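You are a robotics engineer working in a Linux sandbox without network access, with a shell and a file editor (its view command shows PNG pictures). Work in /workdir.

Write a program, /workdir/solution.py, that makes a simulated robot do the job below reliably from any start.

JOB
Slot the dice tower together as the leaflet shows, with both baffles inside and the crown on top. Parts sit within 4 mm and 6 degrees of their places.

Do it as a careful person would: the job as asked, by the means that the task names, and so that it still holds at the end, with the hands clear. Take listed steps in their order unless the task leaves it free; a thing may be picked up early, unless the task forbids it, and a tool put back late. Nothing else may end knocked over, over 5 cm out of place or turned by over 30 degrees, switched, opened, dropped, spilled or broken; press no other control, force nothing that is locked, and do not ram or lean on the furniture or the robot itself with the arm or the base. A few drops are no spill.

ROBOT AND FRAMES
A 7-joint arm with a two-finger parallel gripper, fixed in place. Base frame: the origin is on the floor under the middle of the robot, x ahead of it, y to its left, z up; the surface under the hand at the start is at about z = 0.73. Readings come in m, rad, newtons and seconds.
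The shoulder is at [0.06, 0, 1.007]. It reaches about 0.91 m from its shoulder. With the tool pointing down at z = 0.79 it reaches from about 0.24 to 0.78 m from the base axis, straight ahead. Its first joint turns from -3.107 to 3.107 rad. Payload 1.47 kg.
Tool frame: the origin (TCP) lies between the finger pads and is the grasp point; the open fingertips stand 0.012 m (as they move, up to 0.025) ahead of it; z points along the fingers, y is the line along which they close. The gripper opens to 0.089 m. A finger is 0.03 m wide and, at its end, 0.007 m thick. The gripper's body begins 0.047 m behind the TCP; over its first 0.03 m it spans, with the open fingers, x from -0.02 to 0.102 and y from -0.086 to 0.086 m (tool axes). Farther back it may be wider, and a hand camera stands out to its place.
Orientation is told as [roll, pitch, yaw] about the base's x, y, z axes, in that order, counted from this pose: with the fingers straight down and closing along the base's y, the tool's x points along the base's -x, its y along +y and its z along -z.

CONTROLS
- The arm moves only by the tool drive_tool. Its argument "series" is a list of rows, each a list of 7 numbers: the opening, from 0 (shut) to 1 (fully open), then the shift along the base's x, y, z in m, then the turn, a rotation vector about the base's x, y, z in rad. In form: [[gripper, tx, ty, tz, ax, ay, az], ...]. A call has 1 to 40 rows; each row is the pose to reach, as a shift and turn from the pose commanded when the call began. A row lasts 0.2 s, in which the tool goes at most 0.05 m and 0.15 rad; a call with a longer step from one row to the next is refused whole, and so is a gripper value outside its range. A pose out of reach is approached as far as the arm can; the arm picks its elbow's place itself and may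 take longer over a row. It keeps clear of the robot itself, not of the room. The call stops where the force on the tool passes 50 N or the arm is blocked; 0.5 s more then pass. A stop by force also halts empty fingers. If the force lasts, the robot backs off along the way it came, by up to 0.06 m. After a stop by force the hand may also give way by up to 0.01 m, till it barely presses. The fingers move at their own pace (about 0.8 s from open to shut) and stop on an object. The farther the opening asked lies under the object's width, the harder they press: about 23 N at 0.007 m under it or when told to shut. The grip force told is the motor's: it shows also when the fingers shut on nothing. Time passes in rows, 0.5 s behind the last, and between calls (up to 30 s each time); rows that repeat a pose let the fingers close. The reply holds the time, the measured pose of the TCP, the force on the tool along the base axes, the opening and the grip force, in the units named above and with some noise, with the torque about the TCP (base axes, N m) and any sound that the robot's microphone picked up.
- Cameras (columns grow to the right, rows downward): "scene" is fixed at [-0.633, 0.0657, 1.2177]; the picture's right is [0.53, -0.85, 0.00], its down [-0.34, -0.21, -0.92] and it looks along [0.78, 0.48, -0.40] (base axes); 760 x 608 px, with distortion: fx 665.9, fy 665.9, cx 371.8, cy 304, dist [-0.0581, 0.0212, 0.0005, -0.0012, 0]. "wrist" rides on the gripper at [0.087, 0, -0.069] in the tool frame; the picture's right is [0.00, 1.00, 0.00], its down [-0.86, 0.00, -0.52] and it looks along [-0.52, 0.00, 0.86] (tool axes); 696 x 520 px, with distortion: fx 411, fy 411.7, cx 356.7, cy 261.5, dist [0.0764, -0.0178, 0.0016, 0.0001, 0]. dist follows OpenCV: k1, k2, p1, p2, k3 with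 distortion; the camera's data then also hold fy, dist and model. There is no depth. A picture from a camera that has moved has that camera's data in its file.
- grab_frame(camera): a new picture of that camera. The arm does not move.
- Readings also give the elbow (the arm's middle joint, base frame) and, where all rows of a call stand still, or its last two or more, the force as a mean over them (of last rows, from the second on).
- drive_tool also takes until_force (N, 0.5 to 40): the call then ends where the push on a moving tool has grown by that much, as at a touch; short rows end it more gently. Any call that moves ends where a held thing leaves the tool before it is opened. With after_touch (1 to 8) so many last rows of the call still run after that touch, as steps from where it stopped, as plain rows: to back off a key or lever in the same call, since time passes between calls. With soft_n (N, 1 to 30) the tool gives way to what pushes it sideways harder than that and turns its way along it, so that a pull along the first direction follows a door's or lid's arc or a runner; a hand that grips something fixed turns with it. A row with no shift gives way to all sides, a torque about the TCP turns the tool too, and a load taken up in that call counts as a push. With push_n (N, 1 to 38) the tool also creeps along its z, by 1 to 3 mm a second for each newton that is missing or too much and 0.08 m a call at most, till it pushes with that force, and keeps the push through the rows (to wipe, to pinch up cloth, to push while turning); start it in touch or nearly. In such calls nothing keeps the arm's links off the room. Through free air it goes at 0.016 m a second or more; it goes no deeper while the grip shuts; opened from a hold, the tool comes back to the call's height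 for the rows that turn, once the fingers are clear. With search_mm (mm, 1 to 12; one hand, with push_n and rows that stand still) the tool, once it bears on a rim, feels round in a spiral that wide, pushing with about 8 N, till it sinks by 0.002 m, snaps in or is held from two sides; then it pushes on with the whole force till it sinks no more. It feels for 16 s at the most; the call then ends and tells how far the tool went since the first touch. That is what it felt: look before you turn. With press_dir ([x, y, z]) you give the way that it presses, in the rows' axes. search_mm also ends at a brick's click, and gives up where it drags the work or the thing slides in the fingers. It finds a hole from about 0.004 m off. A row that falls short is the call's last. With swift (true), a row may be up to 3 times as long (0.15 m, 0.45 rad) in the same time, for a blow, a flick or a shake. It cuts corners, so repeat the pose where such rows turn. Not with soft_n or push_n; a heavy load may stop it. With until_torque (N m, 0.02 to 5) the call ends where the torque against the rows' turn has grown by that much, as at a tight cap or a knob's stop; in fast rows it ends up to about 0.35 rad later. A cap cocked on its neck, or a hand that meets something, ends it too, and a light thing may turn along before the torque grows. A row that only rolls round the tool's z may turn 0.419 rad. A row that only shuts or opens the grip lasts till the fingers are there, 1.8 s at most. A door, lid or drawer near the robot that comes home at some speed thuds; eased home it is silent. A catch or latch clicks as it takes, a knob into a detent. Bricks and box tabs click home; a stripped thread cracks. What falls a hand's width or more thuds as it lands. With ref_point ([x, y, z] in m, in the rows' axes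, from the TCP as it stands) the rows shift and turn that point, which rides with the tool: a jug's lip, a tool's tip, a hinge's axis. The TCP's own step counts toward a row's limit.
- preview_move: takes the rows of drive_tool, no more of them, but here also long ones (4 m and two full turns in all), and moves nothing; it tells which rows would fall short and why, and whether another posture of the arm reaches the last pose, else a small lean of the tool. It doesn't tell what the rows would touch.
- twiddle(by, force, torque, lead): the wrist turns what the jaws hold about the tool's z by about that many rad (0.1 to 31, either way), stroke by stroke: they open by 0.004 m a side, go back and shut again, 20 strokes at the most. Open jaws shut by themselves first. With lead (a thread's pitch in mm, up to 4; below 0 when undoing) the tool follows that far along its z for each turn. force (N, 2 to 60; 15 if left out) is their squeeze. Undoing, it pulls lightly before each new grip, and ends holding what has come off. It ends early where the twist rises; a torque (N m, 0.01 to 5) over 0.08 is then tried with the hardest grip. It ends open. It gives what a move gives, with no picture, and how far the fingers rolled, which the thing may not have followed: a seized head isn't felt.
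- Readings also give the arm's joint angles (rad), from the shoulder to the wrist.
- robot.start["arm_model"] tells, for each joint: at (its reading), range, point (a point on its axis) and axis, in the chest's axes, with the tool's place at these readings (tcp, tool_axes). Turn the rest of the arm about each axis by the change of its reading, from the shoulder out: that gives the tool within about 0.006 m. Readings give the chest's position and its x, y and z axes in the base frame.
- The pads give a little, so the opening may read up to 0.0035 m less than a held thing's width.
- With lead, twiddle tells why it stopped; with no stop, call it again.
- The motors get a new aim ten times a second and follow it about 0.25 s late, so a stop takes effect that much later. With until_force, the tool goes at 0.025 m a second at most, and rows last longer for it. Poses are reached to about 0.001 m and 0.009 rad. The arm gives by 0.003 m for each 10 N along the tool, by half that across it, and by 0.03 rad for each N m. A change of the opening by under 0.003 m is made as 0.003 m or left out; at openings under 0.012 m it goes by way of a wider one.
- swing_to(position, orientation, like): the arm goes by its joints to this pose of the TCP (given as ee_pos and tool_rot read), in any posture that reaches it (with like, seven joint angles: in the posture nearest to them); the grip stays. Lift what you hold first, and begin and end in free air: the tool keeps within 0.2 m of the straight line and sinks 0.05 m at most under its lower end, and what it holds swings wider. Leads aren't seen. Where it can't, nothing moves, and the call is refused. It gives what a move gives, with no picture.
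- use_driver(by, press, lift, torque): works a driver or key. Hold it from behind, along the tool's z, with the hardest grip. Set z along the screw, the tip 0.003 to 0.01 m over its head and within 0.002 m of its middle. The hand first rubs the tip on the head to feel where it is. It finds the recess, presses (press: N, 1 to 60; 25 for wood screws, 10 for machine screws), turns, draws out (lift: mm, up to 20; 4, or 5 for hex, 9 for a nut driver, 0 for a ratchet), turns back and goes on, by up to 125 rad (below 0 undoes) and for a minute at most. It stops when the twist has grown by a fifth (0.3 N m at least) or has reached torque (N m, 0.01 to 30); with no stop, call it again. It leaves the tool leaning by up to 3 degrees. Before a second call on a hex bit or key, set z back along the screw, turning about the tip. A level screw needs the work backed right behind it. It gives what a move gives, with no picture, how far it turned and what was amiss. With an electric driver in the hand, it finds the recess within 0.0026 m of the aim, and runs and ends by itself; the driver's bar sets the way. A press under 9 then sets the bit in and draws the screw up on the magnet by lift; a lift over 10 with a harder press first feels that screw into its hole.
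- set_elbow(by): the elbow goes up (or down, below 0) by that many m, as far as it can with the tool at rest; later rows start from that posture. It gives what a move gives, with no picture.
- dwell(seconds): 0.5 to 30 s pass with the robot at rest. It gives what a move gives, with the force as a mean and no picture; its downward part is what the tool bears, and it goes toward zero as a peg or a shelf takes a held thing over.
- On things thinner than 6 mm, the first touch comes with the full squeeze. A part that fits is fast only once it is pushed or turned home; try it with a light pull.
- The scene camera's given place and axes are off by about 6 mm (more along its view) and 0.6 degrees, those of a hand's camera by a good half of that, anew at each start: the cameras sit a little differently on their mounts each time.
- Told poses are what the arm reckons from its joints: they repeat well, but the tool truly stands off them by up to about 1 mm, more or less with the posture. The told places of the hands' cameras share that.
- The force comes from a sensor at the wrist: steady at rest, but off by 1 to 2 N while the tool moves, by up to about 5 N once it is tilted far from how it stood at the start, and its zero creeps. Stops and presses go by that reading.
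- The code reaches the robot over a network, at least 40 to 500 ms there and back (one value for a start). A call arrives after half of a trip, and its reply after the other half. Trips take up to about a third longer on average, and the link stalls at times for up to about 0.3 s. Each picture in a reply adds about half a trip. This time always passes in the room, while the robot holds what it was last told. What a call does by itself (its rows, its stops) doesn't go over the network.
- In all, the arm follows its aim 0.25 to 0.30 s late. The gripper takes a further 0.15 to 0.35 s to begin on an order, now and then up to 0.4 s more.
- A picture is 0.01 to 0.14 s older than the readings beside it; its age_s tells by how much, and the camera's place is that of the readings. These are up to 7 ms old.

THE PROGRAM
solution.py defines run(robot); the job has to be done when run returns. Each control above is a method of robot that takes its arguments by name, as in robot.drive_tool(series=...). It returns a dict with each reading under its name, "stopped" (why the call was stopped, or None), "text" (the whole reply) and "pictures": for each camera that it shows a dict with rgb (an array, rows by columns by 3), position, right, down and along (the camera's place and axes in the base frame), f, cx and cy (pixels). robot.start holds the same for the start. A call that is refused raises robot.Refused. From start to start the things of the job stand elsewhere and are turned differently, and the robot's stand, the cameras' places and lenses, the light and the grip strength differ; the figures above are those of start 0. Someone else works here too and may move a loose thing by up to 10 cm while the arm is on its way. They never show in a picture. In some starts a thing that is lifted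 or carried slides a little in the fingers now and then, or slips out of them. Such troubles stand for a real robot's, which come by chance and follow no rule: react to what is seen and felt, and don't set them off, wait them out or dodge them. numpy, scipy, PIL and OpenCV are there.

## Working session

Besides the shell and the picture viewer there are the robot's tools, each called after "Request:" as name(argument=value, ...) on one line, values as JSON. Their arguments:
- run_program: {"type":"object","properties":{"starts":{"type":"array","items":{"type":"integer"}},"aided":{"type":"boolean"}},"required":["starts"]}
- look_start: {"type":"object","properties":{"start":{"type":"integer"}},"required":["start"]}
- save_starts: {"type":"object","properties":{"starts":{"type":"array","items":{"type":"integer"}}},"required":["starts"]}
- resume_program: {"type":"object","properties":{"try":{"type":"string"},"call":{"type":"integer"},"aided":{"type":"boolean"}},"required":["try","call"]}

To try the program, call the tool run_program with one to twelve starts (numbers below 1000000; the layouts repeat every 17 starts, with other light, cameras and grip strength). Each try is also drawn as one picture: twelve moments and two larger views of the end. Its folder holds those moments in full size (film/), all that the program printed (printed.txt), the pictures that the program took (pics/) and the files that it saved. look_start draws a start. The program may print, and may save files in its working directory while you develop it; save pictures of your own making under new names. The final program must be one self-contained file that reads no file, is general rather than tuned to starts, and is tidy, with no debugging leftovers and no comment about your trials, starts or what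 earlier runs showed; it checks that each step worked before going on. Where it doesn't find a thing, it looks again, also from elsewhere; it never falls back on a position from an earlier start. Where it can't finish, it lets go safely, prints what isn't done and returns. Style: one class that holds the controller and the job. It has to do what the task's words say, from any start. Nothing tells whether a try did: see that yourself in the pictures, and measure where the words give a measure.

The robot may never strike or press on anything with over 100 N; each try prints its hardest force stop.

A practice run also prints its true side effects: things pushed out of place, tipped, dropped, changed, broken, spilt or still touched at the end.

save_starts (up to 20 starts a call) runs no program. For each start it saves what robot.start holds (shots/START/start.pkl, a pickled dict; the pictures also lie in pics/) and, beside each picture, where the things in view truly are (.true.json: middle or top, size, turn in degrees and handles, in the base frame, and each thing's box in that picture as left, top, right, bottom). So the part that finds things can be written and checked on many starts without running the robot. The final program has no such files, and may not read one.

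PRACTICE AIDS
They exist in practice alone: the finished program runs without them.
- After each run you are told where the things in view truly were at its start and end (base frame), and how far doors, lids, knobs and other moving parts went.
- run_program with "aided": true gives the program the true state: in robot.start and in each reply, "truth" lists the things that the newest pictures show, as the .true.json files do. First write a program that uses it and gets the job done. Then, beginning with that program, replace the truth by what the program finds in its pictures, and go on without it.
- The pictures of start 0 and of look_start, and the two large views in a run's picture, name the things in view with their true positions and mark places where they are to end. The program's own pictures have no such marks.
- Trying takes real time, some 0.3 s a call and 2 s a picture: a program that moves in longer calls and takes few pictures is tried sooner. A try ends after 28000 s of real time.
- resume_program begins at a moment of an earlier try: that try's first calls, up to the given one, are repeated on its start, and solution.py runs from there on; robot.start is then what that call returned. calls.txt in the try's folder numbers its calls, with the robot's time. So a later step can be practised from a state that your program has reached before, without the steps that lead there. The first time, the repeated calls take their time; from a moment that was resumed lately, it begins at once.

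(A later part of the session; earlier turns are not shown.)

```bash
cd /workdir; cat dev/src/b_vision.py
```

```text
# ---------------------------------------------------------------- vision

def make_view(picture):
    """A picture with its lens and its camera's pose as the robot tells it."""
    told = pose(*np.multiply(picture["position"], 1e3))
    left, _, right = np.linalg.svd(np.array([picture[axis] for axis in ("right", "down", "along")]).T)
    told[:3, :3] = left @ right
    rgb = np.ascontiguousarray(picture["rgb"][..., :3], np.uint8)
    lens = np.array([[picture["f"], 0, picture["cx"]], [0, picture.get("fy", picture["f"]), picture["cy"]],
                     [0, 0, 1]])
    return SimpleNamespace(rgb=rgb, tones=cv2.GaussianBlur(16 * np.sqrt(rgb, dtype=np.float32), None, 0.6),
                           lens=lens, dist=np.array(picture.get("dist", np.zeros(5)), float),
                           told=told, T=told, tool=None, riders=[])


def project(view, points):
    """The points' pixels, far off the picture for those that the camera doesn't face."""
    local = carry(inv(view.T), points)
    depth = np.maximum(local[..., 2], 1e-3)
    x, y = local[..., 0] / depth, local[..., 1] / depth
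    k1, k2, p1, p2, k3 = view.dist
    r2 = np.minimum(x * x + y * y, 2.0)
    gain = 1 + r2 * (k1 + r2 * (k2 + r2 * k3))
    bent = np.stack([x * gain + 2 * p1 * x * y + p2 * (r2 + 2 * x * x),
                     y * gain + 2 * p2 * x * y + p1 * (r2 + 2 * y * y)], -1)
    return np.where(r2[..., None] < 2.0, bent * np.diag(view.lens)[:2] + view.lens[:2, 2], -1e4)


def sights(view, pixels):
    """Unit rays through the pixels, in the camera's frame."""
    flat = cv2.undistortPoints(np.asarray(pixels, float).reshape(-1, 1, 2), view.lens, view.dist)
    rays = np.c_[flat.reshape(-1, 2), np.ones(len(flat))]
    return rays / norm(rays, axis=1, keepdims=True)


def visible(view, points, others=(), border=5):
    """Which points show in the picture, behind neither the hand nor any of the (shape, pose) pairs."""
    pixels = project(view, points)
    seen = (pixels > border).all(1) & (pixels < np.array(view.rgb.shape[1::-1]) - border).all(1)
    eye = view.T[:3, 3]
    points = points + 0.4 * (eye - points) / norm(eye - points, axis=1, keepdims=True)
    for form, T in [*others, *view.riders]:
        to_local = inv(T)
        starts, end = carry(to_local, points[seen]), carry(to_local, eye)
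        seen[seen] = ~np.any([pierced(solid, starts, end) for solid in form.solids], axis=0)
    return seen


def sample(image, pixels):
    pixels = pixels.astype(np.float32)
    return cv2.remap(image, pixels[..., 0], pixels[..., 1], cv2.INTER_LINEAR,
                     borderMode=cv2.BORDER_REPLICATE)


def chroma(rgb):
    """Red over green, and green over blue, whatever the brightness."""
    red, green, blue = np.moveaxis(rgb.astype(np.float32), -1, 0)
    return (red - green) / (red + green + 8), (green - blue) / (green + blue + 8)


def edge_profiles(view, points, tangents, frame, span):
    """Edge strength across each model edge, in half pixels, and how steps of the frame shift the edge."""
    pixels = project(view, points)
    along = project(view, points + 0.1 * tangents) - pixels
    along /= norm(along, axis=1, keepdims=True) + 1e-12
    across = along[:, ::-1] * [-1, 1]
    line = pixels[:, None] + np.arange(-span - 0.5, span + 0.6, 0.5)[:, None] * across[:, None]
    tones = sum(sample(view.tones, line + shift * along[:, None]) for shift in (-2, -1, 0, 1, 2)) / 5
    strength = norm(tones[:, 2:] - tones[:, :-2], axis=2)
    moved = [project(view, carry(frame @ nudge(0.01 * step) @ inv(frame), points)) for step in np.eye(6)]
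    return strength, np.stack([((m - pixels) * across).sum(1) * 100 for m in moved], 1)


def nearest_edges(strength, expected, span):
    """Where each profile has its best peak near the expected offset, and whether it has one."""
    offsets = np.arange(1, strength.shape[1] - 1) / 2 - span
    before, middle, after = strength[:, :-2], strength[:, 1:-1], strength[:, 2:]
    peaks = (middle >= before) & (middle > after) & (middle > 2.0)
    merit = peaks * np.sqrt(middle) * np.exp(-0.5 * ((offsets - expected[:, None]) / 1.2) ** 2)
    best = np.arange(len(merit)), merit.argmax(1)
    bend = np.minimum(before[best] - 2 * middle[best] + after[best], -1e-6)
    return offsets[best[1]] + 0.25 * (before[best] - after[best]) / bend, middle[best] * (merit[best] > 0.05)


def search_step(strength, slopes, spread, span):
    """The step, within about twice the spread, that lays most model edges on picture edges."""
    random = np.random.default_rng(0)
    keep = random.permutation(len(slopes))[:500]
    merit, slopes = strength[keep] / (strength[keep] + 8), slopes[keep]
    merit[:, [0, -1]] = merit.mean()
    best = np.zeros((1, 6))
    for scale in (1.0, 0.4, 0.15, 0.06):
        steps = np.vstack([best, best[random.integers(len(best), size=2500)]
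                           + random.normal(size=(2500, 6)) * spread * scale])
        columns = np.rint(2 * (steps @ slopes.T + span)).astype(int).clip(0, merit.shape[1] - 1)
        scores = merit[np.arange(len(merit)), columns].mean(1)
        scores -= 0.002 * ((steps / (spread + 1e-9)) ** 2).sum(1)
        best = steps[np.argsort(-scores)[:12]]
    return best[0]


def fit(parts, frame, views, spread, others=(), rounds=3):
    """Moves the (shape, pose) parts as one until their edges lie on those of the pictures.

    The spread tells how far they may be off, along and about the frame's axes. Returns the motion,
    the share of visible edge points that found an edge, and the number of visible points.
    """
    spread = np.array(spread, float)
    motion, total, share, count = np.eye(4), np.zeros(6), 0.0, 0
    for round_ in range(rounds):
        placed = [(form, motion @ T) for form, T in parts]
        points = np.vstack([carry(T, form.points) for form, T in placed])
        tangents = np.vstack([form.tangents @ T[:3, :3].T for form, T in placed])
        span = 40 if round_ == 0 else 6
        data = []
        for view in views:
            rays = points - view.T[:3, 3]
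            seen = visible(view, points, [*placed, *others])
            seen &= norm(np.cross(rays, tangents), axis=1) > 0.1 * norm(rays, axis=1)
            if seen.any():
                data.append(edge_profiles(view, points[seen], tangents[seen], motion @ frame, span))
        count = sum(len(slopes) for _, slopes in data)
        if count < 12:
            return SimpleNamespace(motion=np.eye(4), share=0.0, count=count)
        strength, slopes = (np.vstack(column) for column in zip(*data))
        step = search_step(strength, slopes, spread, span) if round_ == 0 else np.zeros(6)
        stiffness = np.diag(2.0 / (spread + 1e-4) ** 2)
        for _ in range(6):
            found, height = nearest_edges(strength, slopes @ step, span)
            weight = height / (height + 6) / (1 + ((found - slopes @ step) / 0.6) ** 2) ** 2
            step = np.linalg.solve(slopes.T * weight @ slopes + stiffness,
                                   slopes.T * weight @ found - stiffness @ total)
        share = np.mean((np.abs(found - slopes @ step) < 0.8) & (height > 3))
        total += step
        motion = motion @ frame @ nudge(step) @ inv(frame)
    return SimpleNamespace(motion=motion, share=share, count=count)


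def hand_eye(views):
    """The camera's true pose in its told frame, from features that several views share."""
    sift, features, pairs = cv2.SIFT_create(2500, contrastThreshold=0.01), [], []
    for view in views:
        keys, marks = sift.detectAndCompute(cv2.cvtColor(view.rgb, cv2.COLOR_RGB2GRAY), None)
        features.append((sights(view, np.array([key.pt for key in keys]) - 0.25), marks))
    for i, j in itertools.combinations(range(len(views)), 2):
        matches = cv2.BFMatcher().knnMatch(features[i][1], features[j][1], k=2)
        good = [(a.queryIdx, a.trainIdx) for a, b in matches if a.distance < 0.75 * b.distance]
        if len(good) >= 8 and apart(views[i].told, views[j].told)[0] > 30:
            first, second = np.array(good).T
            pairs.append([views[i].told, views[j].told, features[i][0][first], features[j][0][second]])

    def meeting(step, told_a, told_b, rays_a, rays_b):
        A, B = told_a @ nudge(step), told_b @ nudge(step)
        a, b, baseline = rays_a @ A[:3, :3].T, rays_b @ B[:3, :3].T, B[:3, 3] - A[:3, 3]
        normal = np.cross(a, b)
        size = norm(normal, axis=1)
        far_a, far_b = ((np.cross(baseline, ray) * normal).sum(1) / size ** 2 for ray in (b, a))
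        miss = normal @ baseline / size / (np.abs(far_a) + np.abs(far_b)) * 2 * views[0].lens[0, 0]
        return miss, A[2, 3] + far_a * a[:, 2]

    def misses(step):
        return np.concatenate([meeting(step, *pair)[0] for pair in pairs] + [step / [9, 9, 9, 1, 1, 1]])

    step = np.zeros(6)
    for limit in (25, 6, 2.5):
        for pair in pairs:
            miss, height = meeting(step, *pair)
            keep = (np.abs(miss) < limit) & (np.abs(height - TABLE - 100) < 140)
            pair[2:] = pair[2][keep], pair[3][keep]
        step = least_squares(misses, step, loss="soft_l1", f_scale=0.5).x
    return nudge(step), sum(len(pair[2]) for pair in pairs)


def top_view(views, centre, reach, cell, paint, others=()):
    """The mean of paint(rgb) over the views, on a level grid about the centre; 0 where none sees."""
    axis = np.arange(-reach, reach + 1, cell)
    grid = np.stack([*np.meshgrid(axis, axis), np.zeros((len(axis),) * 2)], -1) + centre
    total, count = 0.0, 1e-3
    for view in views:
        seen = visible(view, grid.reshape(-1, 3), others).reshape(grid.shape[:2])
        colours = sample(cv2.GaussianBlur(view.rgb, None, 1.5), project(view, grid))
        total, count = total + paint(colours) * seen, count + seen
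    return (total / count).astype(np.float32), grid


def best_places(image, grid, pattern, size, yaws, count):
    """Level poses at which pattern(x, y) best matches the top view, the best first."""
    cell = grid[0, 1, 0] - grid[0, 0, 0]
    x, y = np.meshgrid(*[np.arange(-(size // cell), size // cell + 1) * cell] * 2)
    places = []
    for yaw in yaws:
        c, s = np.cos(np.radians(yaw)), np.sin(np.radians(yaw))
        stamp = pattern(c * x + s * y, c * y - s * x).astype(np.float32)
        scores = cv2.filter2D(image, -1, stamp / np.abs(stamp).sum(), borderType=cv2.BORDER_CONSTANT)
        at = np.unravel_index(scores.argmax(), scores.shape)
        places.append((float(scores[at]), pose(*grid[at], yaw)))
    chosen = []
    for score, T in sorted(places, key=lambda place: -place[0]):
        if all(np.hypot(*apart(T, other)) > 15 for _, other in chosen):
            chosen.append((score, T))
    return chosen[:count]


def greenness(rgb):
    red, yellow = chroma(rgb)
    return np.clip((yellow - red - 0.07) / 0.04, -1, 1) * (np.abs(red + yellow) < 0.3) * (rgb.max(-1) > 20)


def rectangle(x, y, half_x, half_y):
    return (np.abs(x) < half_x) & (np.abs(y) < half_y)


def contrast(plus, minus):
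    return plus / plus.sum() - minus / minus.sum()


def board_pattern(x, y):
    felt = rectangle(x, y, 300, 180) & ~rectangle(np.abs(x) - 215, y + 30, 60, 125)
    return contrast(felt, rectangle(x, y, 330, 210) & ~felt)


def base_pattern(x, y):
    wood = rectangle(x, y, 112, 56) & ~rectangle(x - 53, y, 51, 48)
    return contrast(wood, rectangle(x, y, 128, 72) & ~wood)


def crown_pattern(x, y):
    wood = rectangle(x, y, 53, 50) & ~rectangle(x, y, 45, 42)
    return contrast(wood, rectangle(x, y, 68, 65) & ~rectangle(x, y, 58, 55) | rectangle(x, y, 36, 33))
```

```bash
cd /workdir; cat dev/src/c_arm.py; cat dev/src/z_dev.py
```

```text
# ---------------------------------------------------------------- the arm's reach and ways

def told_tool(reply):
    T = pose(*np.multiply(reply["ee_pos"], 1e3))
    T[:3, :3] = Rotation.from_euler("xyz", reply["tool_rot"]).as_matrix() @ DOWN
    return T


def pointing_down(T):
    """The tool pose whose fingers run along the pose's -z, with the camera on its -x side."""
    return T @ pose(pitch=180)


def reach_margin(tools):
    """How far the tool poses are from a stretched arm, a folded arm and the last joint's stops."""
    axis = tools[..., :3, 2]
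    wrist = tools[..., :3, 3] - 246.8 * axis - SHOULDER
    along = (wrist * axis).sum(-1)
    outward = wrist - along[..., None] * axis
    twist = np.degrees(np.arctan2((tools[..., :3, 1] * outward).sum(-1), (tools[..., :3, 0] * outward).sum(-1)))
    return np.min([648.8 - np.hypot(along, norm(outward, axis=-1) - 76),
                   norm(wrist[..., :2], axis=-1) - 215, 4 * (172 - np.abs(twist))], axis=0)


def coordinates(tool):
    """Place, heading and lean of the tool; a straight line between two never overturns the wrist."""
    lean = np.cross(-UP, tool[:3, 2])
    lean *= np.degrees(np.arccos(np.clip(-tool[2, 2], -1, 1))) / (norm(lean) + 1e-12)
    camera = heading(Rotation.from_rotvec(-lean, degrees=True).apply(tool[:3, 0]))
    outward = heading(tool[:3, 3] - 246.8 * tool[:3, 2] - SHOULDER)
    return np.r_[tool[:3, 3], outward + wrap(camera - outward), lean[:2]]


def tools_at(places):
    """The inverse of coordinates, for many."""
    zero = np.zeros(len(places))
    turn = Rotation.from_rotvec(np.c_[places[:, 4:], zero], degrees=True) * Rotation.from_rotvec(
        np.c_[zero, zero, places[:, 3] - 180], degrees=True)
    tools = np.tile(np.eye(4), (len(places), 1, 1))
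    tools[:, :3, :3], tools[:, :3, 3] = turn.as_matrix() @ DOWN, places[:, :3]
    return tools


def between(a, b, shift, turn, eased=False):
    """Tool poses from coordinates a (left out) to b, in steps of at most shift and turn."""
    steps = max(norm(b[:3] - a[:3]) / shift, (abs(b[3] - a[3]) + norm(b[4:] - a[4:])) / turn)
    count = int(steps * 1.5 + 2 if eased else steps + 1)
    share = np.arange(1, count + 1) / count
    return tools_at(a + np.outer(share * share * (3 - 2 * share) if eased else share, b - a))


def box_distance(points, box):
    excess = np.maximum(box[0] - points, points - box[1])
    return norm(excess.clip(0), axis=-1) + excess.max(-1).clip(None, 0)


def clearance(tools, points, obstacles, limit=40.0):
    """For each tool pose, how near the points that ride with it come to the table or the obstacles."""
    world = (points @ tools[:, :3, :3].transpose(0, 2, 1) + tools[:, None, :3, 3]).astype(np.float32)
    nearest = np.minimum(world[..., 2].min(1) - TABLE, limit)
    for form, T in obstacles:
        hull = carry(T, np.array(list(itertools.product(*form.hull.T))))
        near = ((world > hull.min(0) - limit) & (world < hull.max(0) + limit)).all(-1)
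        if near.any():
            local = carry(inv(T), world[near])
            distance = np.min([box_distance(local, box) for box in form.boxes], axis=0)
            np.minimum.at(nearest, np.nonzero(near)[0], distance)
    return nearest


def find_way(start, goal, points, obstacles, margin, seed=0):
    """Corners of a short way that stays in reach and keeps the margin, or None."""
    random = np.random.default_rng(seed)
    ends = np.array([coordinates(start), coordinates(goal)])
    end_tools = np.array([start, goal])
    end_room = clearance(end_tools, points, obstacles) - 1.5
    least_reach = min(8.0, reach_margin(end_tools).min() - 2)
    nodes = list(ends)
    for end, tool in zip(ends, end_tools):
        for way in (UP, -tool[:3, 2]):
            nodes += [end + np.r_[way * distance, 0, 0, 0] for distance in (25, 60, 110, 170, 240)]
    for _ in range(200):
        along, turned = np.clip(random.uniform(-0.2, 1.2, 2), 0, 1)
        node = ends[0] + (ends[1] - ends[0]) * np.repeat([along, turned], 3)
        nodes.append(node + np.r_[random.normal(0, 60, 2), random.uniform(0, 220), 0, 0, 0])
    nodes = np.array(nodes)

    def free(tools):
        from_ends = norm(tools[:, None, :3, 3] - ends[:, :3], axis=2)
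        needed = np.minimum(margin, (end_room + 0.2 * (from_ends - 25).clip(0)).min(1))
        return (reach_margin(tools) > least_reach) & (clearance(tools, points, obstacles) > needed)

    if free(between(*ends, 10, 4)).all():
        return ends
    nodes = np.vstack([ends, nodes[2:][free(tools_at(nodes[2:]))]])
    cost = norm((nodes[:, None] - nodes) * [1, 1, 1, 1.5, 3, 3], axis=2) + 40
    checked = set()
    for _ in range(400):
        previous = dijkstra(cost, indices=1, return_predecessors=True)[1]
        route = [0]
        while route[-1] > 1 or len(route) == 1:
            route.append(previous[route[-1]])
        if route[-1] < 0:
            return None
        for i, j in zip(route, route[1:]):
            if (i, j) not in checked and not free(between(nodes[i], nodes[j], 10, 4)).all():
                cost[i, j] = cost[j, i] = 0
                break
            checked.add((i, j))
        else:
            return nodes[route]
    return None



# ================= development trailer =================
import time as _time, pickle as _pickle, traceback as _tb
_S = dict(n=0, fits=[], t0=_time.process_time())
def _show(T): return np.round(np.r_[T[:3,3],Rotation.from_matrix(T[:3,:3]).as_euler('ZYX',degrees=True)],1).tolist()
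class _Bot:
    def __init__(s, r): s.r=r; s.start=r.start; s.Refused=r.Refused
    def __getattr__(s, k):
        f=getattr(s.r,k)
        def g(**kw):
            _S['n']+=1
            r=f(**kw)
            if k=='grab_frame':
                for p in r['pictures'].values(): p['n']=_S['n']
                if r.get('truth') and _S.get('truth',True):
                    t=r['truth']; t=t['things'] if isinstance(t,dict) else t
                    print('   truth',[(x['name'][:9],[round(c*1e3) for c in x['centre']],x.get('yaw'),x.get('tilt')) for x in t if 'felt' not in x['name']])
            elif k=='drive_tool':
                extra=[l for l in r['text'].split('\n') if ':' not in l[:16] or 'reach' in l]
                print(f"  #{_S['n']} t{r['clock']:.0f} rows {len(kw['series'])} {kw.get('until_force','')} pos {np.round(np.array(r['ee_pos'])*1e3,1).tolist()} F {r['ft_force']} M {r['wrist_torque']} w {r['width']*1e3:.1f} J {np.round(r['joint angles'],1).tolist()}", ' '.join(extra)[:150])
            else: print(f"  #{_S['n']} {k} {r['text'][-300:] if k=='preview_move' else r.get('joint angles')}")
            return r
        return g
_make_view=make_view
def make_view(p):
    v=_make_view(p); v.n=p.get('n',0); return v
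_fit=fit
def fit(parts,frame,views,spread,others=(),**kw):
    r=_fit(parts,frame,views,spread,others,**kw)
    who=_tb.extract_stack()[-3].name if _tb.extract_stack()[-2].name=='refit' else _tb.extract_stack()[-2].name
    names=[_S['names'].get(id(f),'?') for f,_ in parts]
    print(f"    fit{len(_S['fits'])} {who} {names} v{[v.n for v in views]} share {r.share:.2f} n {r.count} step {np.round(step_of(inv(frame)@r.motion@frame),2).tolist()}")
    _S['fits'].append(dict(parts=[(_S['names'].get(id(f)),T) for f,T in parts],others=[(_S['names'].get(id(f)),T) for f,T in others],frame=frame,spread=spread,motion=r.motion,kw=kw,
        views=[dict(n=v.n,T=v.T,tool=v.tool,riders=v.riders) for v in views]))
    return r
def _wrap(name,after=None):
    f=getattr(DiceTower,name)
    def g(self,*a,**k):
        print(f"> {name}",[x.name for x in a if hasattr(x,'kind')],f"cpu {_time.process_time()-_S['t0']:.0f}")
        r=f(self,*a,**k)
        if after: after(self,r,a)
        return r
    setattr(DiceTower,name,g)
def _state(s,r=None,a=None):
    for t in (s.board,s.base,*s.parts):
        if t.T is not None and (t.placed or t.kind in('board','base','crown')): print('     ',t.name,_show(t.T),np.round(step_of(inv(s.base.T@t.seat)@t.T),1).tolist() if t.placed else '')
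for _n in ('survey','inspect_tower'): _wrap(_n,_state)
_wrap('choose_grip',lambda s,r,a:print('     grasp',np.round(coordinates(r[0])).tolist(),'goal',_show(r[1])))
for _n in ('site_base','take','set_part','let_go','align'): _wrap(_n)
_drive=DiceTower.drive
def _d(self,tools,**k):
    r=_drive(self,tools,**k); e=step_of(inv(tools[-1])@self.tool)
    if k or not r or norm(e[:3])>1.2: print('     arrived' if r else '     NOT ARRIVED',np.round(e,2).tolist())
    return r
DiceTower.drive=_d
def run(robot):
    job=DiceTower(_Bot(robot))
    _S['names']={id(t.shape):t.name for t in (job.board,job.base,*job.parts)}; _S['names'][id(job.leaflet)]='leaflet'
    try: getattr(job,'main',job.build)()
    except Exception:
        _tb.print_exc(file=__import__('sys').stdout)
        job.robot.grab_frame(camera='wrist'); job.robot.grab_frame(camera='scene')
    finally:
        _pickle.dump(dict(fits=_S['fits'],mount=job.mount,err=job.mount_error),open('fits.pkl','wb'))
```

```bash
cd /workdir; cat dev/src/d_job.py
```

```text
# ---------------------------------------------------------------- the job

class Setback(Exception):
    """A step didn't work; the job looks at how things stand and goes on from there."""


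class DiceTower:
    def __init__(self, robot):
        self.robot = robot
        self.reply = robot.start
        self.opening = 89.0
        self.held, self.grip = None, None
        self.mount = inv(self.tool) @ make_view(robot.start["pictures"]["wrist"]).told
        self.mount_error = np.eye(4)
        self.rack_colour = (0.0, 0.0)
        self.tower = None
        self.unknown = [(shape(block(-1500, 1500, -1500, 1500, 0, 270)), pose(z=TABLE))]
        self.leaflet = shape(block(-330, 330, 220, 450, 0, 130), block(-330, 330, 260, 450, 0, 260))
        self.board = self.thing("board", "board", board_shape())
        self.base = self.thing("base", "base", base_shape())
        top = GROOVE_Z + WALL_HEIGHT
        walls = [self.thing(f"{name} side wall", "wall", wall_shape(), home=pose(215 * side, 80, 210),
                            stages=(62, 26), lift=30) for name, side in (("left", -1), ("right", 1))]
        baffles = [self.thing(f"{name} baffle", "baffle", baffle_shape(), home=pose(215 * side, -102, 42, 90),
                              seat=pose(TOWER_X + SLOT_ENDS[side][0], 0, GROOVE_Z + SLOT_ENDS[side][1],
                                        pitch=side * (90 - SLOPE)) @ pose(z=24, yaw=90),
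                              stages=(78, 54), lift=30) for name, side in (("upper", -1), ("lower", 1))]
        panels = [self.thing(f"{name} end panel", "panel", panel_shape(height),
                             home=pose(215 * side, 10, height, 90), seat=pose(TOWER_X + 35 * side, 0, top, 90),
                             stages=(height + 12, 44), lift=30)
                  for name, side, height in (("blue", -1, 187), ("red", 1, 135))]
        self.crown = self.thing("crown", "crown", crown_shape(), seat=pose(TOWER_X, 0, top - 12),
                                stages=(34, 20), lift=45)
        self.walls, self.plates = walls, walls + baffles + panels
        self.parts = self.plates + [self.crown]

    @staticmethod
    def thing(name, kind, form, **more):
        return SimpleNamespace(name=name, kind=kind, shape=form, T=None, placed=False, **more)

    @property
    def tool(self):
        return told_tool(self.reply)

    def scenery(self, *without):
        """Shape and pose of everything that is known to stand about."""
        if self.board.T is None:
            return self.unknown
        things = [t for t in (self.board, self.base, *self.parts)
                  if t.T is not None and not any(t is other for other in (self.held, *without))]
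        return [(t.shape, t.T) for t in things] + [(self.leaflet, self.board.T)]

    def outline(self, opening=None, load=None, grip=None):
        """Points on the hand and on what it holds, in the tool's frame."""
        if opening is None:
            opening, load, grip = self.reply["width"] * 1e3, self.held, self.grip
        points = skin([bounds(solid) for solid in hand_solids(opening)], 11)
        return points if load is None else np.vstack([points, carry(grip, skin(load.shape.boxes, 11))])

    # ---- moving

    def rows(self, tools):
        now = self.tool
        turns = Rotation.from_matrix(tools[:, :3, :3] @ now[:3, :3].T).as_rotvec()
        return np.c_[np.full(len(tools), self.opening / 89), (tools[:, :3, 3] - now[:3, 3]) / 1e3, turns].tolist()

    def drive(self, tools, **limits):
        """Runs through the tool poses; tells whether it came to the last."""
        for part in np.array_split(tools, -(-len(tools) // 40)):
            self.reply = self.robot.drive_tool(series=self.rows(part), **limits)
            self.check_load()
            distance, angle = apart(self.tool, part[-1])
            if self.reply["stopped"] or distance > 4 or angle > 2:
                return False
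        return True

    def check_load(self):
        if self.held is not None and self.reply["width"] < 0.002:
            lost, self.held = self.held, None
            raise Setback(f"the {lost.name} slipped out of the fingers")

    def glide(self, goal, speed=60.0, **limits):
        """A straight move at about that many mm a second."""
        tools = between(coordinates(self.tool), coordinates(goal), speed / 5, 4, eased=not limits)
        return self.drive(np.array([*tools, goal]), **limits)

    def travel(self, goal):
        """Goes to the tool pose by a way that keeps the hand and its load clear of everything."""
        if abs(self.reply["joint angles"][2]) > 0.7:
            self.reply = self.robot.set_elbow(by=0.3)
        for attempt, margin in enumerate((22, 16, 12, 8)):
            way = find_way(self.tool, goal, self.outline(), self.scenery(), margin, attempt)
            if way is None:
                continue
            shift, turn = (45, 8) if self.held is None else (30, 6)
            tools = np.vstack([between(a, b, shift, turn, eased=True) for a, b in zip(way, way[1:])])
            if self.drive(np.array([*tools, goal])):
                return
        raise Setback("the arm found no way to a pose")

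    def set_opening(self, opening):
        self.opening = opening
        self.drive(np.array([self.tool] * 3))

    # ---- looking

    def snap(self):
        view = make_view(self.robot.grab_frame(camera="wrist")["pictures"]["wrist"])
        view.T, view.tool = view.told @ self.mount_error, view.told @ inv(self.mount)
        view.riders = [(shape(*finger_solids(self.reply["width"] * 1e3)), view.tool)]
        if self.held is not None:
            view.riders.append((self.held.shape, view.tool @ self.grip))
        return view

    def look(self, point, distance, bearing, elevation):
        """A picture of the point from about that side; bearing 0 is the robot's side."""
        toward = heading(SHOULDER - point) + bearing
        now, choices = coordinates(self.tool), []
        for aside, higher, farther in itertools.product((0, -15, 15, -35, 35), (0, 10, 22), (0, 50, 110)):
            sight = pose(*point, toward + aside, -min(elevation + higher, 89)) @ pose(distance + farther, pitch=-90)
            for roll in range(0, 360, 15):
                tool = sight @ pose(yaw=roll) @ inv(self.mount)
                place = coordinates(tool)
                cost = (norm(place[4:]) + 0.08 * abs(place[3] - now[3]) + abs(aside) + 1.5 * higher + farther / 4)
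                if reach_margin(tool) > 30 and norm(place[4:]) < 50:
                    choices.append((cost, tool))
        outline, scenery = self.outline(), self.scenery()
        for _, tool in sorted(choices, key=lambda choice: choice[0]):
            if clearance(tool[None], outline, scenery)[0] > 28:
                self.travel(tool)
                return self.snap()
        raise Setback("there is no place to look from")

    def refit(self, things, views, spread, frame=None, least=0.5):
        """Fits the things, as one, to the views; they keep their poses unless they are seen well."""
        result = fit([(t.shape, t.T) for t in things], things[0].T if frame is None else frame, views, spread,
                     self.scenery(*things))
        result.good = result.share > least and result.count > 40
        if result.good:
            for t in things:
                t.T = result.motion @ t.T
        return result

    def survey(self):
        """Finds the board, calibrates the hand's camera over it and finds everything on it."""
        self.set_opening(89)
        views = [make_view(picture) for picture in self.robot.start["pictures"].values()]
        centre = self.rough_board(views)
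        views = [self.look(centre, *where) for where in (
            (480, 100, 72), (500, 0, 85), (420, 45, 58), (420, -45, 58), (480, -100, 72))]
        self.mount_error, _ = hand_eye(views)
        for view in views:
            view.T = view.told @ self.mount_error
        outward = heading(centre - SHOULDER) - 90
        image, grid = top_view(views, centre, 520, 5, greenness)
        self.board.T = best_places(image, grid, board_pattern, 400, outward + np.arange(-88, 90, 2), 1)[0][1]
        if not self.refit([self.board], views, (6, 6, 1, 0.05, 0.05, 1.5), least=0.35).good:
            raise Setback("the board wasn't found")
        for plate in self.plates:
            plate.T = self.board.T @ plate.home
        self.refit([self.board, *self.plates], views, (2, 2, 1, 0.05, 0.05, 0.4))
        racks = carry(self.board.T, np.array([[[x, y, 16] for x in (-175, 175) for y in range(-140, 60, 10)]]))
        colours = np.vstack([sample(view.rgb, project(view, racks))[0][visible(view, racks[0], self.scenery())]
                             for view in views])
        self.rack_colour = chroma(np.median(colours, axis=0))
        for thing in (self.base, self.crown):
            self.find(thing, views)

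    def rough_board(self, views):
        image, grid = top_view(views, np.r_[SHOULDER[:2], FELT], 1000, 10, lambda rgb: greenness(rgb).clip(0))
        return best_places(image, grid, lambda x, y: rectangle(x, y, 300, 180), 360, range(0, 180, 15), 1)[0][1][:3, 3]

    def brownness(self, rgb):
        red = chroma(rgb)[0] - self.rack_colour[0]
        return np.clip((red - 0.02) / 0.05, -1, 1) * (red < 0.3)

    def find(self, thing, views):
        """Searches the views for the base or the crown, anywhere on and about the board."""
        pattern, level, turns, spread = ((base_pattern, 30, 360, (4, 4, 0.5, 0.05, 0.05, 2.5)) if thing is self.base
                                         else (crown_pattern, 20, 90, (3, 3, 3, 4, 4, 3)))
        others = self.scenery(thing)
        image, grid = top_view(views, self.board.T[:3, 3] + UP * level, 420, 3, self.brownness, others)
        results = []
        for score, T in best_places(image, grid, pattern, 150, range(0, turns, 4), 3):
            for turn in ((0,) if thing is self.base else (0, 90)):
                guess = T @ pose(z=-level, yaw=turn)
                for _ in range(2):
                    result = fit([(thing.shape, guess)], guess, views, spread, others)
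                    guess = result.motion @ guess
                results.append((result.share * (score > 0.25) * (result.count > 100), guess))
        share, T = max(results, key=lambda result: result[0])
        if share < 0.45:
            raise Setback(f"the {thing.name} wasn't found")
        thing.T = T

    def inspect_tower(self):
        """Measures the base and what stands in it; returns the views."""
        placed = [part for part in self.parts if part.placed]
        point = carry(self.base.T, np.array([TOWER_X, 0, 135] if placed else [-25, 0, 30]))
        views = [self.look(point, 290 if placed else 270, bearing, 48) for bearing in (-40, 40)]
        if not self.refit([self.base], views, (3, 3, 0.7, 0.1, 0.1, 1.5), least=0.45).good:
            raise Setback("the base isn't where it was")
        self.tower = self.base.T
        for part in placed:
            part.T = self.base.T @ part.seat
        for part in placed:
            seen = self.refit([part], views, (1.5, 1.5, 3, 0.7, 0.7, 0.7), least=0.4)
            distance, angle = apart(self.base.T @ part.seat, part.T)
            part.placed = not seen.good or (distance < 4 and angle < 4)
        self.measure_walls(views)
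        return views

    def measure_walls(self, views):
        if all(wall.placed for wall in self.walls):
            foot = self.base.T @ pose(TOWER_X, 0, GROOVE_Z)
            walls = [(wall.shape, self.base.T @ wall.seat) for wall in self.walls]
            result = fit(walls, foot, views, (0.7, 0.5, 0.7, 0.6, 0.4, 0.3), self.scenery(*self.walls))
            self.tower = result.motion @ self.base.T

    # ---- choosing grips and the place to build

    def grips(self, thing):
        """Ways to hold the thing: (cost, the tool's pose in the thing's frame)."""
        if thing.kind == "base":
            return [(abs(lean), pointing_down(pose(-58, 0, 52, turn, lean)))
                    for turn in (0, 180) for lean in (0, 12, -12)]
        if thing.kind == "crown":
            return [(abs(lean), pointing_down(pose(yaw=side) @ pose(0, 49 if side % 180 else 46, 38 + abs(lean) / 4,
                                                                   turn, lean)))
                    for side in (0, 90, 180, 270) for turn in (0, 180) for lean in (0, 10, -10)]
        if thing.kind == "baffle":
            return [(0, pointing_down(pose(0, 0, 3, turn))) for turn in (0, 180)]
        return [(abs(lean) * (1 if lean > 0 else 2), pointing_down(pose(yaw=turn) @ pose(-lean / 4, 0, abs(lean) / 8 - 4, pitch=lean)))
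                for turn in (0, 180) for lean in (0, 8, 16, 24, 32, -8)]

    def seats(self, part, tower):
        turns = (0, 180) if part.kind != "wall" else (0,)
        return [tower @ part.seat @ pose(yaw=turn) for turn in turns]

    def ease(self, tools, opening, obstacles):
        """The lesser of the room about the hand and the reach to spare, up to 25."""
        tools = np.array(tools)
        reach = reach_margin(tools).min()
        return reach if reach < 0 else min(25, reach, clearance(tools, self.outline(opening), obstacles).min())

    def choose_grip(self, thing, goals, stages, lift):
        """The grip and the goal pose that are easiest at the thing's place and at the goal."""
        here = self.scenery(thing, self.board)
        there = self.scenery(thing, *[part for part in self.parts if part.placed], self.base)
        if thing.kind == "wall":
            there = self.scenery(thing)
        choices = []
        for cost, grasp in self.grips(thing):
            taking = self.ease([thing.T @ pose(z=up) @ grasp for up in (0, lift + 15)], self.gape(thing), here)
            for goal in goals:
                setting = self.ease([goal @ pose(z=up) @ grasp for up in (0, *stages)], self.gape(thing), there)
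                choices.append((min(taking, setting), cost, grasp, goal))
        ease, _, grasp, goal = max(choices, key=lambda choice: choice[0] - 0.25 * choice[1])
        if ease < 3:
            raise Setback(f"the {thing.name} can't be taken and set within reach")
        return grasp, goal

    @staticmethod
    def gape(thing):
        return 86 if thing.kind == "base" else 18

    def building_ease(self, T):
        """How easily the hand gets at the baffles' slots and the tower's top with the base there."""
        racked = [(part.shape, part.T) for part in self.plates if part.kind == "panel" and not part.placed]
        racked.append((self.leaflet, self.board.T))
        eases = []
        for part in self.parts:
            if not part.placed and part.kind != "wall":
                grasps = [grasp for cost, grasp in self.grips(part) if cost in (0, 16)]
                stages = (0, 40, 80) if part.kind == "baffle" else (part.stages[0] + 10,)
                ways = [np.array([T @ part.seat @ pose(z=up) @ grasp for up in stages]) for grasp in grasps]
                tools = max(ways, key=lambda way: reach_margin(way).min())
                eases.append(self.ease(tools, 18, racked) if part.kind == "baffle" else reach_margin(tools).min())
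        return min(eases)

    def site_base(self):
        """Moves the base to where the tower can be built, unless it stands at such a place."""
        if self.building_ease(self.base.T) > 12:
            return
        footprint, obstacles = skin([[(-112, -56, 10), (112, 56, 34)]]), self.scenery(self.base)
        racks = shape(*self.board.shape.solids[1:])
        obstacles = [(racks if form is self.board.shape else form, T) for form, T in obstacles]
        sites = []
        for x, y, turn, skew in itertools.product(range(-30, 31, 15), range(-110, 71, 15), (0, 180), (0, -14, 14)):
            T = self.board.T @ pose(x, y, 0, turn + skew)
            room = clearance((pose(z=50) @ T)[None], footprint, [(form, pose(z=50) @ P) for form, P in obstacles])[0]
            if room > 10:
                distance, angle = apart(self.base.T, T)
                crown = norm((T @ self.crown.seat)[:2, 3] - self.crown.T[:2, 3])
                merit = min(self.building_ease(T), 20) + min(room, 20) / 3 + min(crown, 160) / 15
                sites.append((merit - distance / 25 - angle / 30, T))
        if not sites:
            raise Setback("there is no room for the base")
        grasp, site = self.choose_grip(self.base, [max(sites, key=lambda site: site[0])[1]], (50,), 50)
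        self.take(self.base, grasp, 50)
        self.travel(pose(z=50) @ site @ inv(self.grip))
        self.measure_load(self.snap())
        self.glide(pose(z=12) @ site @ inv(self.grip), 25, until_force=8)
        self.glide(pose(z=-0.5) @ site @ inv(self.grip), 8, until_force=8)
        self.let_go(60)

    # ---- taking and setting

    def take(self, thing, grasp, lift):
        self.set_opening(self.gape(thing))
        self.travel(thing.T @ grasp @ pose(z=-55))
        spread = (2, 2, 1, 1.5, 1.5, 1.5) if thing is self.crown else (1, 1.5, 0.5, 0.5, 0.1, 0.7)
        if not self.refit([thing], [self.snap()], spread, least=0.4).good:
            raise Setback(f"the {thing.name} isn't where it was")
        self.glide(thing.T @ grasp @ pose(z=-42))
        if not self.glide(thing.T @ grasp, 25, until_force=5):
            self.glide(thing.T @ grasp @ pose(z=-55))
            raise Setback(f"the fingers met something on their way to the {thing.name}")
        self.set_opening(0)
        if abs(self.reply["width"] * 1e3 - (65 if thing is self.base else 6)) > 3.8:
            self.set_opening(self.gape(thing))
            self.glide(thing.T @ grasp @ pose(z=-55))
            raise Setback(f"the fingers didn't get the {thing.name}")
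        self.held, self.grip, thing.placed = thing, inv(grasp), False
        self.glide(self.tool @ self.grip @ pose(z=lift) @ grasp, 30)
        self.measure_load(self.snap())

    def measure_load(self, view):
        """Measures how the held thing sits in the fingers; it may have slid between them."""
        load, T = self.held, view.tool @ self.grip
        alone = SimpleNamespace(**{**vars(view), "riders": view.riders[:1]})
        frame = view.tool @ pose(z=12)
        result = fit([(load.shape, T)], frame, [alone], (3, 0.5, 4, 0.7, 2, 0.5))
        if result.share > 0.45:
            self.grip = inv(view.tool) @ result.motion @ T
        view.riders = [view.riders[0], (load.shape, view.tool @ self.grip)]

    def let_go(self, distance):
        thing, self.held = self.held, None
        thing.T = self.tool @ self.grip
        self.set_opening(self.gape(thing))
        back = thing.T[:3, 2] * distance
        self.glide(pose(*back) @ self.tool, 40)

    def align(self, part, goal_in_tower, stage):
        """Looks at the held part and the tower together and lines the part up over its seat."""
        view = self.snap()
        self.measure_load(view)
        standing = [self.base] if part.kind == "wall" else [p for p in self.plates if p.placed]
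        seen = self.refit(standing, [view], (1.2, 1.2, 0.6, 0.1, 0.1, 0.4), self.tower @ part.seat, 0.4)
        if seen.good:
            self.tower = seen.motion @ self.tower
        elif stage == part.stages[0]:
            raise Setback("the tower isn't where it was")
        self.glide(self.tower @ goal_in_tower @ pose(z=stage) @ inv(self.grip), 20)

    def set_part(self, part):
        if part.kind == "wall":
            taken = [np.sign(wall.seat[1, 3]) for wall in self.walls if wall.placed]
            far = np.sign((self.base.T[:3, 3] - SHOULDER) @ self.base.T[:3, 1])
            part.seat = pose(TOWER_X, WALL_Y * (-taken[0] if taken else far), GROOVE_Z + WALL_HEIGHT)
        grasp, goal = self.choose_grip(part, self.seats(part, self.tower), part.stages, part.lift)
        seat = inv(self.tower) @ goal
        self.take(part, grasp, part.lift)
        self.travel(goal @ pose(z=part.stages[0] + 8) @ inv(self.grip))
        for stage, following in zip(part.stages, (*part.stages[1:], 0)):
            self.align(part, seat, stage)
            aim = self.tower @ seat @ pose(z=following) @ inv(self.grip)
            if stage > 100:
                self.glide(aim @ self.grip @ pose(z=stage - following - 25) @ inv(self.grip), 6, until_force=3)
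                self.glide(aim @ self.grip @ pose(z=stage - following - 55) @ inv(self.grip), 6, until_force=3)
            arrived = self.glide(aim, 6 if following == 0 or stage < 100 else 15, until_force=3)
            if not arrived and apart(self.tool, aim)[0] > 6:
                raise RuntimeError(f"the {part.name} stuck {apart(self.tool, aim)[0]}")
        part.seat = seat
        self.let_go(60 if part.kind == "baffle" else 45)
        part.placed = True

    def build(self):
        self.survey()
        self.site_base()
        for part in self.parts:
            self.inspect_tower()
            self.set_part(part)
        self.inspect_tower()


def run(robot):
    DiceTower(robot).build()
```

```bash
cd /workdir; cat dev/fv.py dev/off.py dev/mock.py dev/lay.py dev/sub.py; ls runs/006_start8 runs/006_start8/pics | head -80; tail -40 runs/006_start8/printed.txt | cut -c1-260
```

```text
# view saved fits: fv.py RUN k [k...]   (k = fit index; append r to redo the fit with the present code)
import pickle,os
exec(open('/workdir/dev/off.py').read())
SH={'board':board_shape(),'base':base_shape(),'crown':crown_shape(),'blue end panel':panel_shape(187),'red end panel':panel_shape(135),'leaflet':shape(block(-330,330,220,450,0,130))}
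for a in('left','right'): SH[a+' side wall']=wall_shape()
for a in('upper','lower'): SH[a+' baffle']=baffle_shape()
_c={}
def getfit(run,k):
    run=glob.glob(f'/workdir/runs/{run}*')[0]
    if run not in _c: _c[run]=pickle.load(open(run+'/fits.pkl','rb'))
    f=dict(_c[run]['fits'][k]); V=[]
    for w in f['views']:
        v=load(f"{run}/pics/{w['n']:03d}_wrist.png"); v.T=w['T']; v.tool=w['tool']; v.riders=w['riders']; V.append(v)
    f['views']=V
    for key in('parts','others'): f[key]=[(SH[n],T) for n,T in f[key] if n]
    return f
if __name__=='__main__':
    ims=[]
    for k in sys.argv[2:]:
        f=getfit(sys.argv[1],int(k.rstrip('r'))); M=f['motion']
        if k.endswith('r'):
            r=fit(f['parts'],f['frame'],f['views'],f['spread'],f['others'],**f['kw']); M=r.motion
            print(k,round(r.share,2),r.count,np.round(step_of(inv(f['frame'])@M@f['frame']),2))
        for v in f['views']: ims.append(overlay(v,[(s,M@T) for s,T in f['parts']],f['others'],sc=3,crop=True))
    n=len(ims); sheet(ims,'/workdir/pics/a.png',*((n,900,800) if n<=2 else (3,640,600) if n!=4 else (2,850,640)))
import sys, json, glob, time, numpy as np, cv2
from PIL import Image
G={}
for f in ('a_geom','b_vision'): exec(compile(open(f'/workdir/dev/src/{f}.py').read(),f,'exec'),globals())
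def load(path,delta=None,opening=89):
    d=json.load(open(path.replace('.png','.json'))); d['rgb']=np.array(Image.open(path).convert('RGB'))
    v=make_view(d); v.name=path
    if 'wrist' in path:
        M=np.eye(4); a=np.array([-0.517,0,0.856]); M[:3,:3]=np.array([[0,1,0],np.cross(a,[0,1,0]),a]).T; M[:3,3]=86.7,0,-69.3
        v.tool=v.told@inv(M); v.riders=[(shape(*finger_solids(opening)),v.tool)]
        if delta is not None: v.T=v.told@delta
    return v
def overlay(v,parts,others=(),sc=2,crop=False,gamma=0.75):
    im=cv2.resize((255*(v.rgb/255.)**gamma).astype(np.uint8),None,fx=sc,fy=sc,interpolation=cv2.INTER_CUBIC)
    bl=[*parts,*others]; U=[]
    for f,T in parts:
        P=carry(T,f.points); uv=project(v,P[visible(v,P,bl)]); U.append(uv)
        for u in uv: cv2.circle(im,(int((u[0]+.5)*sc),int((u[1]+.5)*sc)),1,(0,255,255),-1)
    U=np.vstack(U)
    if crop and len(U):
        lo=(U.min(0)*sc-40).clip(0).astype(int); hi=(U.max(0)*sc+40).astype(int); im=im[lo[1]:hi[1],lo[0]:hi[0]]
    return im
def sheet(ims,out,cols=2,w=980,h=735):
    T=[]
    for im in ims:
        s=min(w/im.shape[1],h/im.shape[0]); im=cv2.resize(im,None,fx=s,fy=s,interpolation=cv2.INTER_AREA)
        W=np.zeros((h,w,3),np.uint8); W[:im.shape[0],:im.shape[1]]=im[:h,:w]; T.append(W)
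    while len(T)%cols: T.append(np.zeros_like(T[0]))
    Image.fromarray(np.vstack([np.hstack(T[i:i+cols]) for i in range(0,len(T),cols)])).save(out)
def show(T): return np.round(np.r_[T[:3,3],Rotation.from_matrix(T[:3,:3]).as_euler('ZYX',degrees=True)],2).tolist()
import sys,pickle,time; sys.path.insert(0,'/workdir/dev')
for f in ('a_geom','b_vision','c_arm','d_job'): exec(compile(open(f'/workdir/dev/src/{f}.py').read(),f,'exec'),globals())
from lay import layout
class Bot:
    def __init__(s,n):
        s.start=pickle.load(open(f'/workdir/shots/{n}/start.pkl','rb')); s.T=told_tool(s.start); s.w=.089; s.rows=0; s.calls=0; s.minreach=99; s.pics=0; s.job=None
        s.M=inv(s.T)@make_view(s.start['pictures']['wrist']).told
    def rep(s): return {'ee_pos':s.T[:3,3]/1e3,'tool_rot':Rotation.from_matrix(s.T[:3,:3]@DOWN).as_euler('xyz'),'width':s.w,'stopped':None,'joint angles':[0]*7,'ft_force':[0,0,0],'wrist_torque':[0,0,0],'text':''}
    def drive_tool(s,series,**k):
        S=np.array(series); assert len(S)<=40; s.rows+=len(S); s.calls+=1
        P=np.vstack([np.zeros(7),S]); assert norm(np.diff(P[:,1:4],axis=0),axis=1).max()<=.05
        R=Rotation.from_rotvec(P[:,4:]); assert (R[1:]*R[:-1].inv()).magnitude().max()<=.15,(R[1:]*R[:-1].inv()).magnitude().max()
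        T=s.T.copy(); T[:3,3]+=S[-1,1:4]*1e3; T[:3,:3]=R[-1].as_matrix()@T[:3,:3]; s.T=T; s.minreach=min(s.minreach,reach_margin(T))
        s.w=S[-1,0]*.089 if S[-1,0]>0 else (.065 if s.w>.06 else .006)
        return s.rep()
    def grab_frame(s,camera):
        s.pics+=1; C=s.T@s.M; p=dict(s.start['pictures']['wrist']); p.update(position=C[:3,3]/1e3,right=C[:3,0],down=C[:3,1],along=C[:3,2]); return {'pictures':{'wrist':p}}
def fit(parts,*a,**k): return SimpleNamespace(motion=np.eye(4),share=1,count=500)
def hand_eye(v): return np.eye(4),1000
def truth(n):
    th=layout(n); P=lambda t,z=739:pose(t['centre'][0]*1e3,t['centre'][1]*1e3,z,t['yaw'])
    B=P(th['green felt board']) if 'green felt board' in th else (P(th['red end panel'])@pose(-215,-10) if 'red end panel' in th else P(th['blue end panel'])@pose(215,-10))
    return B,(P(th['dice tower base']) if 'dice tower base' in th else B@pose(0,55)),(P(th['tower crown']) if 'tower crown' in th else B@pose(0,-110,0,20))
def go(n,verbose=False,B=None):
    B,Tb,Tc=B or truth(n); bot=Bot(n); job=DiceTower(bot); global best_places
    job.rough_board=lambda v:B[:3,3]; best_places=lambda *a:[(1,B)]
    def find(t,v): t.T=Tb if t is job.base else Tc
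    job.find=find; cg=job.choose_grip; G=[]
    def choose(t,*a):
        r=cg(t,*a); G.append(round(np.degrees(np.arccos(-r[0][2,2])))); return r
    job.choose_grip=choose; t=time.time()
    try: getattr(job,'main',job.build)(); res='ok'
    except Setback as e:
        res=str(e)+' '+str([p.name for p in job.parts if p.placed][-1:])
        if verbose: raise
    f=lambda T:np.round([*(inv(B)@T)[:2,3],heading((inv(B)@T)[:3,0])]).astype(int).tolist()
    print(n,res,'base',f(Tb),'->',f(job.base.T),'crown',f(Tc),'ease %.0f'%job.building_ease(job.base.T) if res!='ok' else '','leans',G,'rows',bot.rows,'calls',bot.calls,'pics',bot.pics,'reach %.0f cpu %.0f'%(bot.minreach,time.time()-t),flush=True)
if __name__=='__main__':
    for n in (map(int,sys.argv[1:]) if sys.argv[1:] else range(17)): go(n,len(sys.argv)==2)
import json,numpy as np
def layout(n):
    th={}
    for c in('scene','wrist'):
        for t in json.load(open(f'/workdir/shots/{n}/pics/000_{c}.true.json'))['things']: th[t['name']]=t
    return th
if __name__=='__main__':
    for n in range(17):
        th=layout(n); print(n,[(k[:12],[round(c*1e3) for c in t['centre']],t['yaw'],t['tilt']) for k,t in th.items() if k.split()[-1] in('board','base','crown','panel')])
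def sub(f,*pairs):
    f='/workdir/dev/src/'+f; s=open(f).read()
    for a,b in pairs:
        assert s.count(a)>=1,(f,a); s=s.replace(a,b)
    open(f,'w').write(s)
runs/006_start8:
calls.txt
film
film.png
fits.pkl
pics
printed.txt
solution.py

runs/006_start8/pics:
000_scene.json
000_scene.png
000_wrist.json
000_wrist.png
004_wrist.json
004_wrist.png
006_wrist.json
006_wrist.png
009_wrist.json
009_wrist.png
014_wrist.json
014_wrist.png
016_wrist.json
016_wrist.png
023_wrist.json
023_wrist.png
029_wrist.json
029_wrist.png
032_wrist.json
032_wrist.png
043_wrist.json
043_wrist.png
048_wrist.json
048_wrist.png
049_wrist.json
049_wrist.png
050_scene.json
050_scene.png
     arrived [-0.24, 0.25, 0.59, 0.07, 0.09, 0.04]
  #19 t62 rows 3  pos [96.4, 470.9, 792.5] F [-0.5, -1.3, 0.1] M [0.05, -0.1, -0.03] w 64.0 J [2.0, 0.3, -0.6, 2.2, 0.3, 0.6, 2.5] joints allow a turn about the tool's z of: [0.524, -6.283]
     arrived [0.7, 0.76, -1.1, 0.06, 0.0, 0.23]
  #20 t66 rows 15  pos [97.2, 471.6, 842.1] F [0.2, 0.1, -4.6] M [-0.18, -0.03, 0.0] w 64.0 J [2.1, 0.2, -0.6, 2.2, 0.2, 0.8, 2.6] joints allow a turn about the tool's z of: [0.524, -5.76]
     arrived [-0.32, -1.13, 0.4, -0.0, 0.17, 0.06]
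   truth [('dice towe', [80, 524, 821], 108.0, 0), ('slotted s', [-157, 575, 844], 0.0, 0), ('slotted s', [273, 575, 844], 0.0, 0), ('yellow ba', [-157, 393, 760], 0.0, 0), ('yellow ba', [273, 393, 760], 0.0, 0), ('blue end ', [-157, 505, 832], 0.0, 0), ('red 
    fit21 measure_load ['base'] v[21] share 0.43 n 387 step [-1.38, -0.38, 6.48, 1.01, 1.08, -0.29]
  #22 t71 rows 21  pos [136.5, 524.4, 840.9] F [0.0, -0.3, -4.6] M [0.05, -0.16, 0.0] w 64.0 J [1.8, 0.4, -0.4, 2.0, 0.2, 0.8, 1.3] joints allow a turn about the tool's z of: [1.92, -4.538]
   truth [('dice towe', [81, 523, 821], -179.0, 0), ('slotted s', [-157, 575, 844], 0.0, 0), ('slotted s', [273, 575, 844], 0.0, 0), ('yellow ba', [-157, 393, 760], 0.0, 0), ('yellow ba', [273, 393, 760], 0.0, 0), ('blue end ', [-157, 505, 832], 0.0, 0), ('red
    fit22 measure_load ['base'] v[23] share 0.42 n 388 step [-1.3, -0.47, 6.53, 0.86, 1.23, -0.2]
  #24 t74 rows 9 8 pos [135.7, 524.2, 803.6] F [0.3, 0.2, -4.4] M [-0.02, -0.12, 0.0] w 64.0 J [1.8, 0.4, -0.4, 2.0, 0.2, 0.8, 1.3] joints allow a turn about the tool's z of: [1.745, -5.061]
     arrived [-0.77, 0.03, -0.31, -0.11, 0.1, 0.29]
  #25 t76 rows 10 8 pos [137.2, 524.5, 792.6] F [-0.3, -0.7, -1.3] M [0.16, -0.08, -0.03] w 64.0 J [1.8, 0.5, -0.4, 2.0, 0.2, 0.7, 1.2] joints allow a turn about the tool's z of: [1.745, -5.061]
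     arrived [0.74, -0.25, -1.81, 0.12, -0.3, -0.17]
> let_go [] cpu 12
  #26 t78 rows 3  pos [137.2, 524.3, 790.5] F [0.2, -0.2, 0.2] M [0.03, 0.02, 0.0] w 85.5 J [1.8, 0.5, -0.4, 2.0, 0.2, 0.7, 1.2] joints allow a turn about the tool's z of: [1.745, -5.061]
     arrived [0.01, 0.2, 2.1, -0.06, 0.17, -0.06]
  #27 t81 rows 14  pos [137.2, 524.0, 851.1] F [0.0, 0.3, -0.1] M [-0.05, -0.01, 0.0] w 85.5 J [1.8, 0.4, -0.4, 2.0, 0.2, 0.9, 1.3] joints allow a turn about the tool's z of: [1.92, -4.538]
> inspect_tower [] cpu 12
  #28 t88 rows 24  pos [104.5, 496.1, 923.0] F [-0.1, 0.2, 0.1] M [-0.02, -0.02, -0.01] w 85.5 J [1.7, 0.1, -0.2, 2.1, -0.1, 0.9, -0.3] joints allow a turn about the tool's z of: [3.316, -2.618]
  #29 t93 rows 24  pos [45.5, 466.0, 918.9] F [0.0, 0.3, 0.0] M [-0.03, -0.01, -0.02] w 85.5 J [1.7, -0.0, -0.0, 2.3, -0.2, 0.8, -2.1] joints allow a turn about the tool's z of: [5.061, -0.873]
   truth [('dice towe', [82, 524, 772], -179.0, 0), ('slotted s', [-157, 575, 844], 0.0, 0), ('slotted s', [273, 575, 844], 0.0, 0), ('yellow ba', [-157, 393, 760], 0.0, 0), ('yellow ba', [273, 393, 760], 0.0, 0), ('blue end ', [-157, 505, 832], 0.0, 0), ('red
  #31 t100 rows 29  pos [101.4, 460.5, 918.9] F [-0.2, 0.2, -0.2] M [-0.03, -0.04, -0.01] w 85.5 J [1.4, -0.1, 0.0, 2.3, 0.0, 0.8, 0.1] joints allow a turn about the tool's z of: [2.967, -3.142]
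  #32 t106 rows 28  pos [151.4, 456.8, 920.1] F [-0.2, 0.5, 0.1] M [-0.1, -0.04, -0.02] w 85.5 J [1.2, -0.0, 0.1, 2.3, 0.2, 0.8, 2.1] joints allow a turn about the tool's z of: [0.873, -5.061]
   truth [('dice towe', [82, 524, 772], -179.0, 0), ('slotted s', [-157, 575, 844], 0.0, 0), ('slotted s', [273, 575, 844], 0.0, 0), ('yellow ba', [-157, 393, 760], 0.0, 0), ('yellow ba', [273, 393, 760], 0.0, 0), ('blue end ', [-157, 505, 832], 0.0, 0), ('red
    fit23 inspect_tower ['base'] v[30, 33] share 0.38 n 1619 step [-1.88, -1.37, 0.01, -0.01, 0.0, 0.87]
Traceback (most recent call last):
  File "solution.py", line 1000, in run
    try: getattr(job,'main',job.build)()
         ~~~~~~~~~~~~~~~~~~~~~~~~~~~~~^^
  File "solution.py", line 934, in build
    self.inspect_tower()
    ~~~~~~~~~~~~~~~~~~^^
  File "solution.py", line 981, in g
    r=f(self,*a,**k)
  File "solution.py", line 753, in inspect_tower
    raise Setback("the base isn't where it was")
<run_path>.Setback: the base isn't where it was
   truth [('dice towe', [82, 524, 772], -179.0, 0), ('slotted s', [-157, 575, 844], 0.0, 0), ('slotted s', [273, 575, 844], 0.0, 0), ('yellow ba', [-157, 393, 760], 0.0, 0), ('yellow ba', [273, 393, 760], 0.0, 0), ('blue end ', [-157, 505, 832], 0.0, 0), ('red
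   truth [('dice towe', [82, 524, 772], -179.0, 0), ('slotted s', [-157, 575, 844], 0.0, 0), ('slotted s', [273, 575, 844], 0.0, 0), ('yellow ba', [-157, 393, 760], 0.0, 0), ('yellow ba', [273, 393, 760], 0.0, 0), ('blue end ', [-157, 505, 832], 0.0, 0), ('red
```

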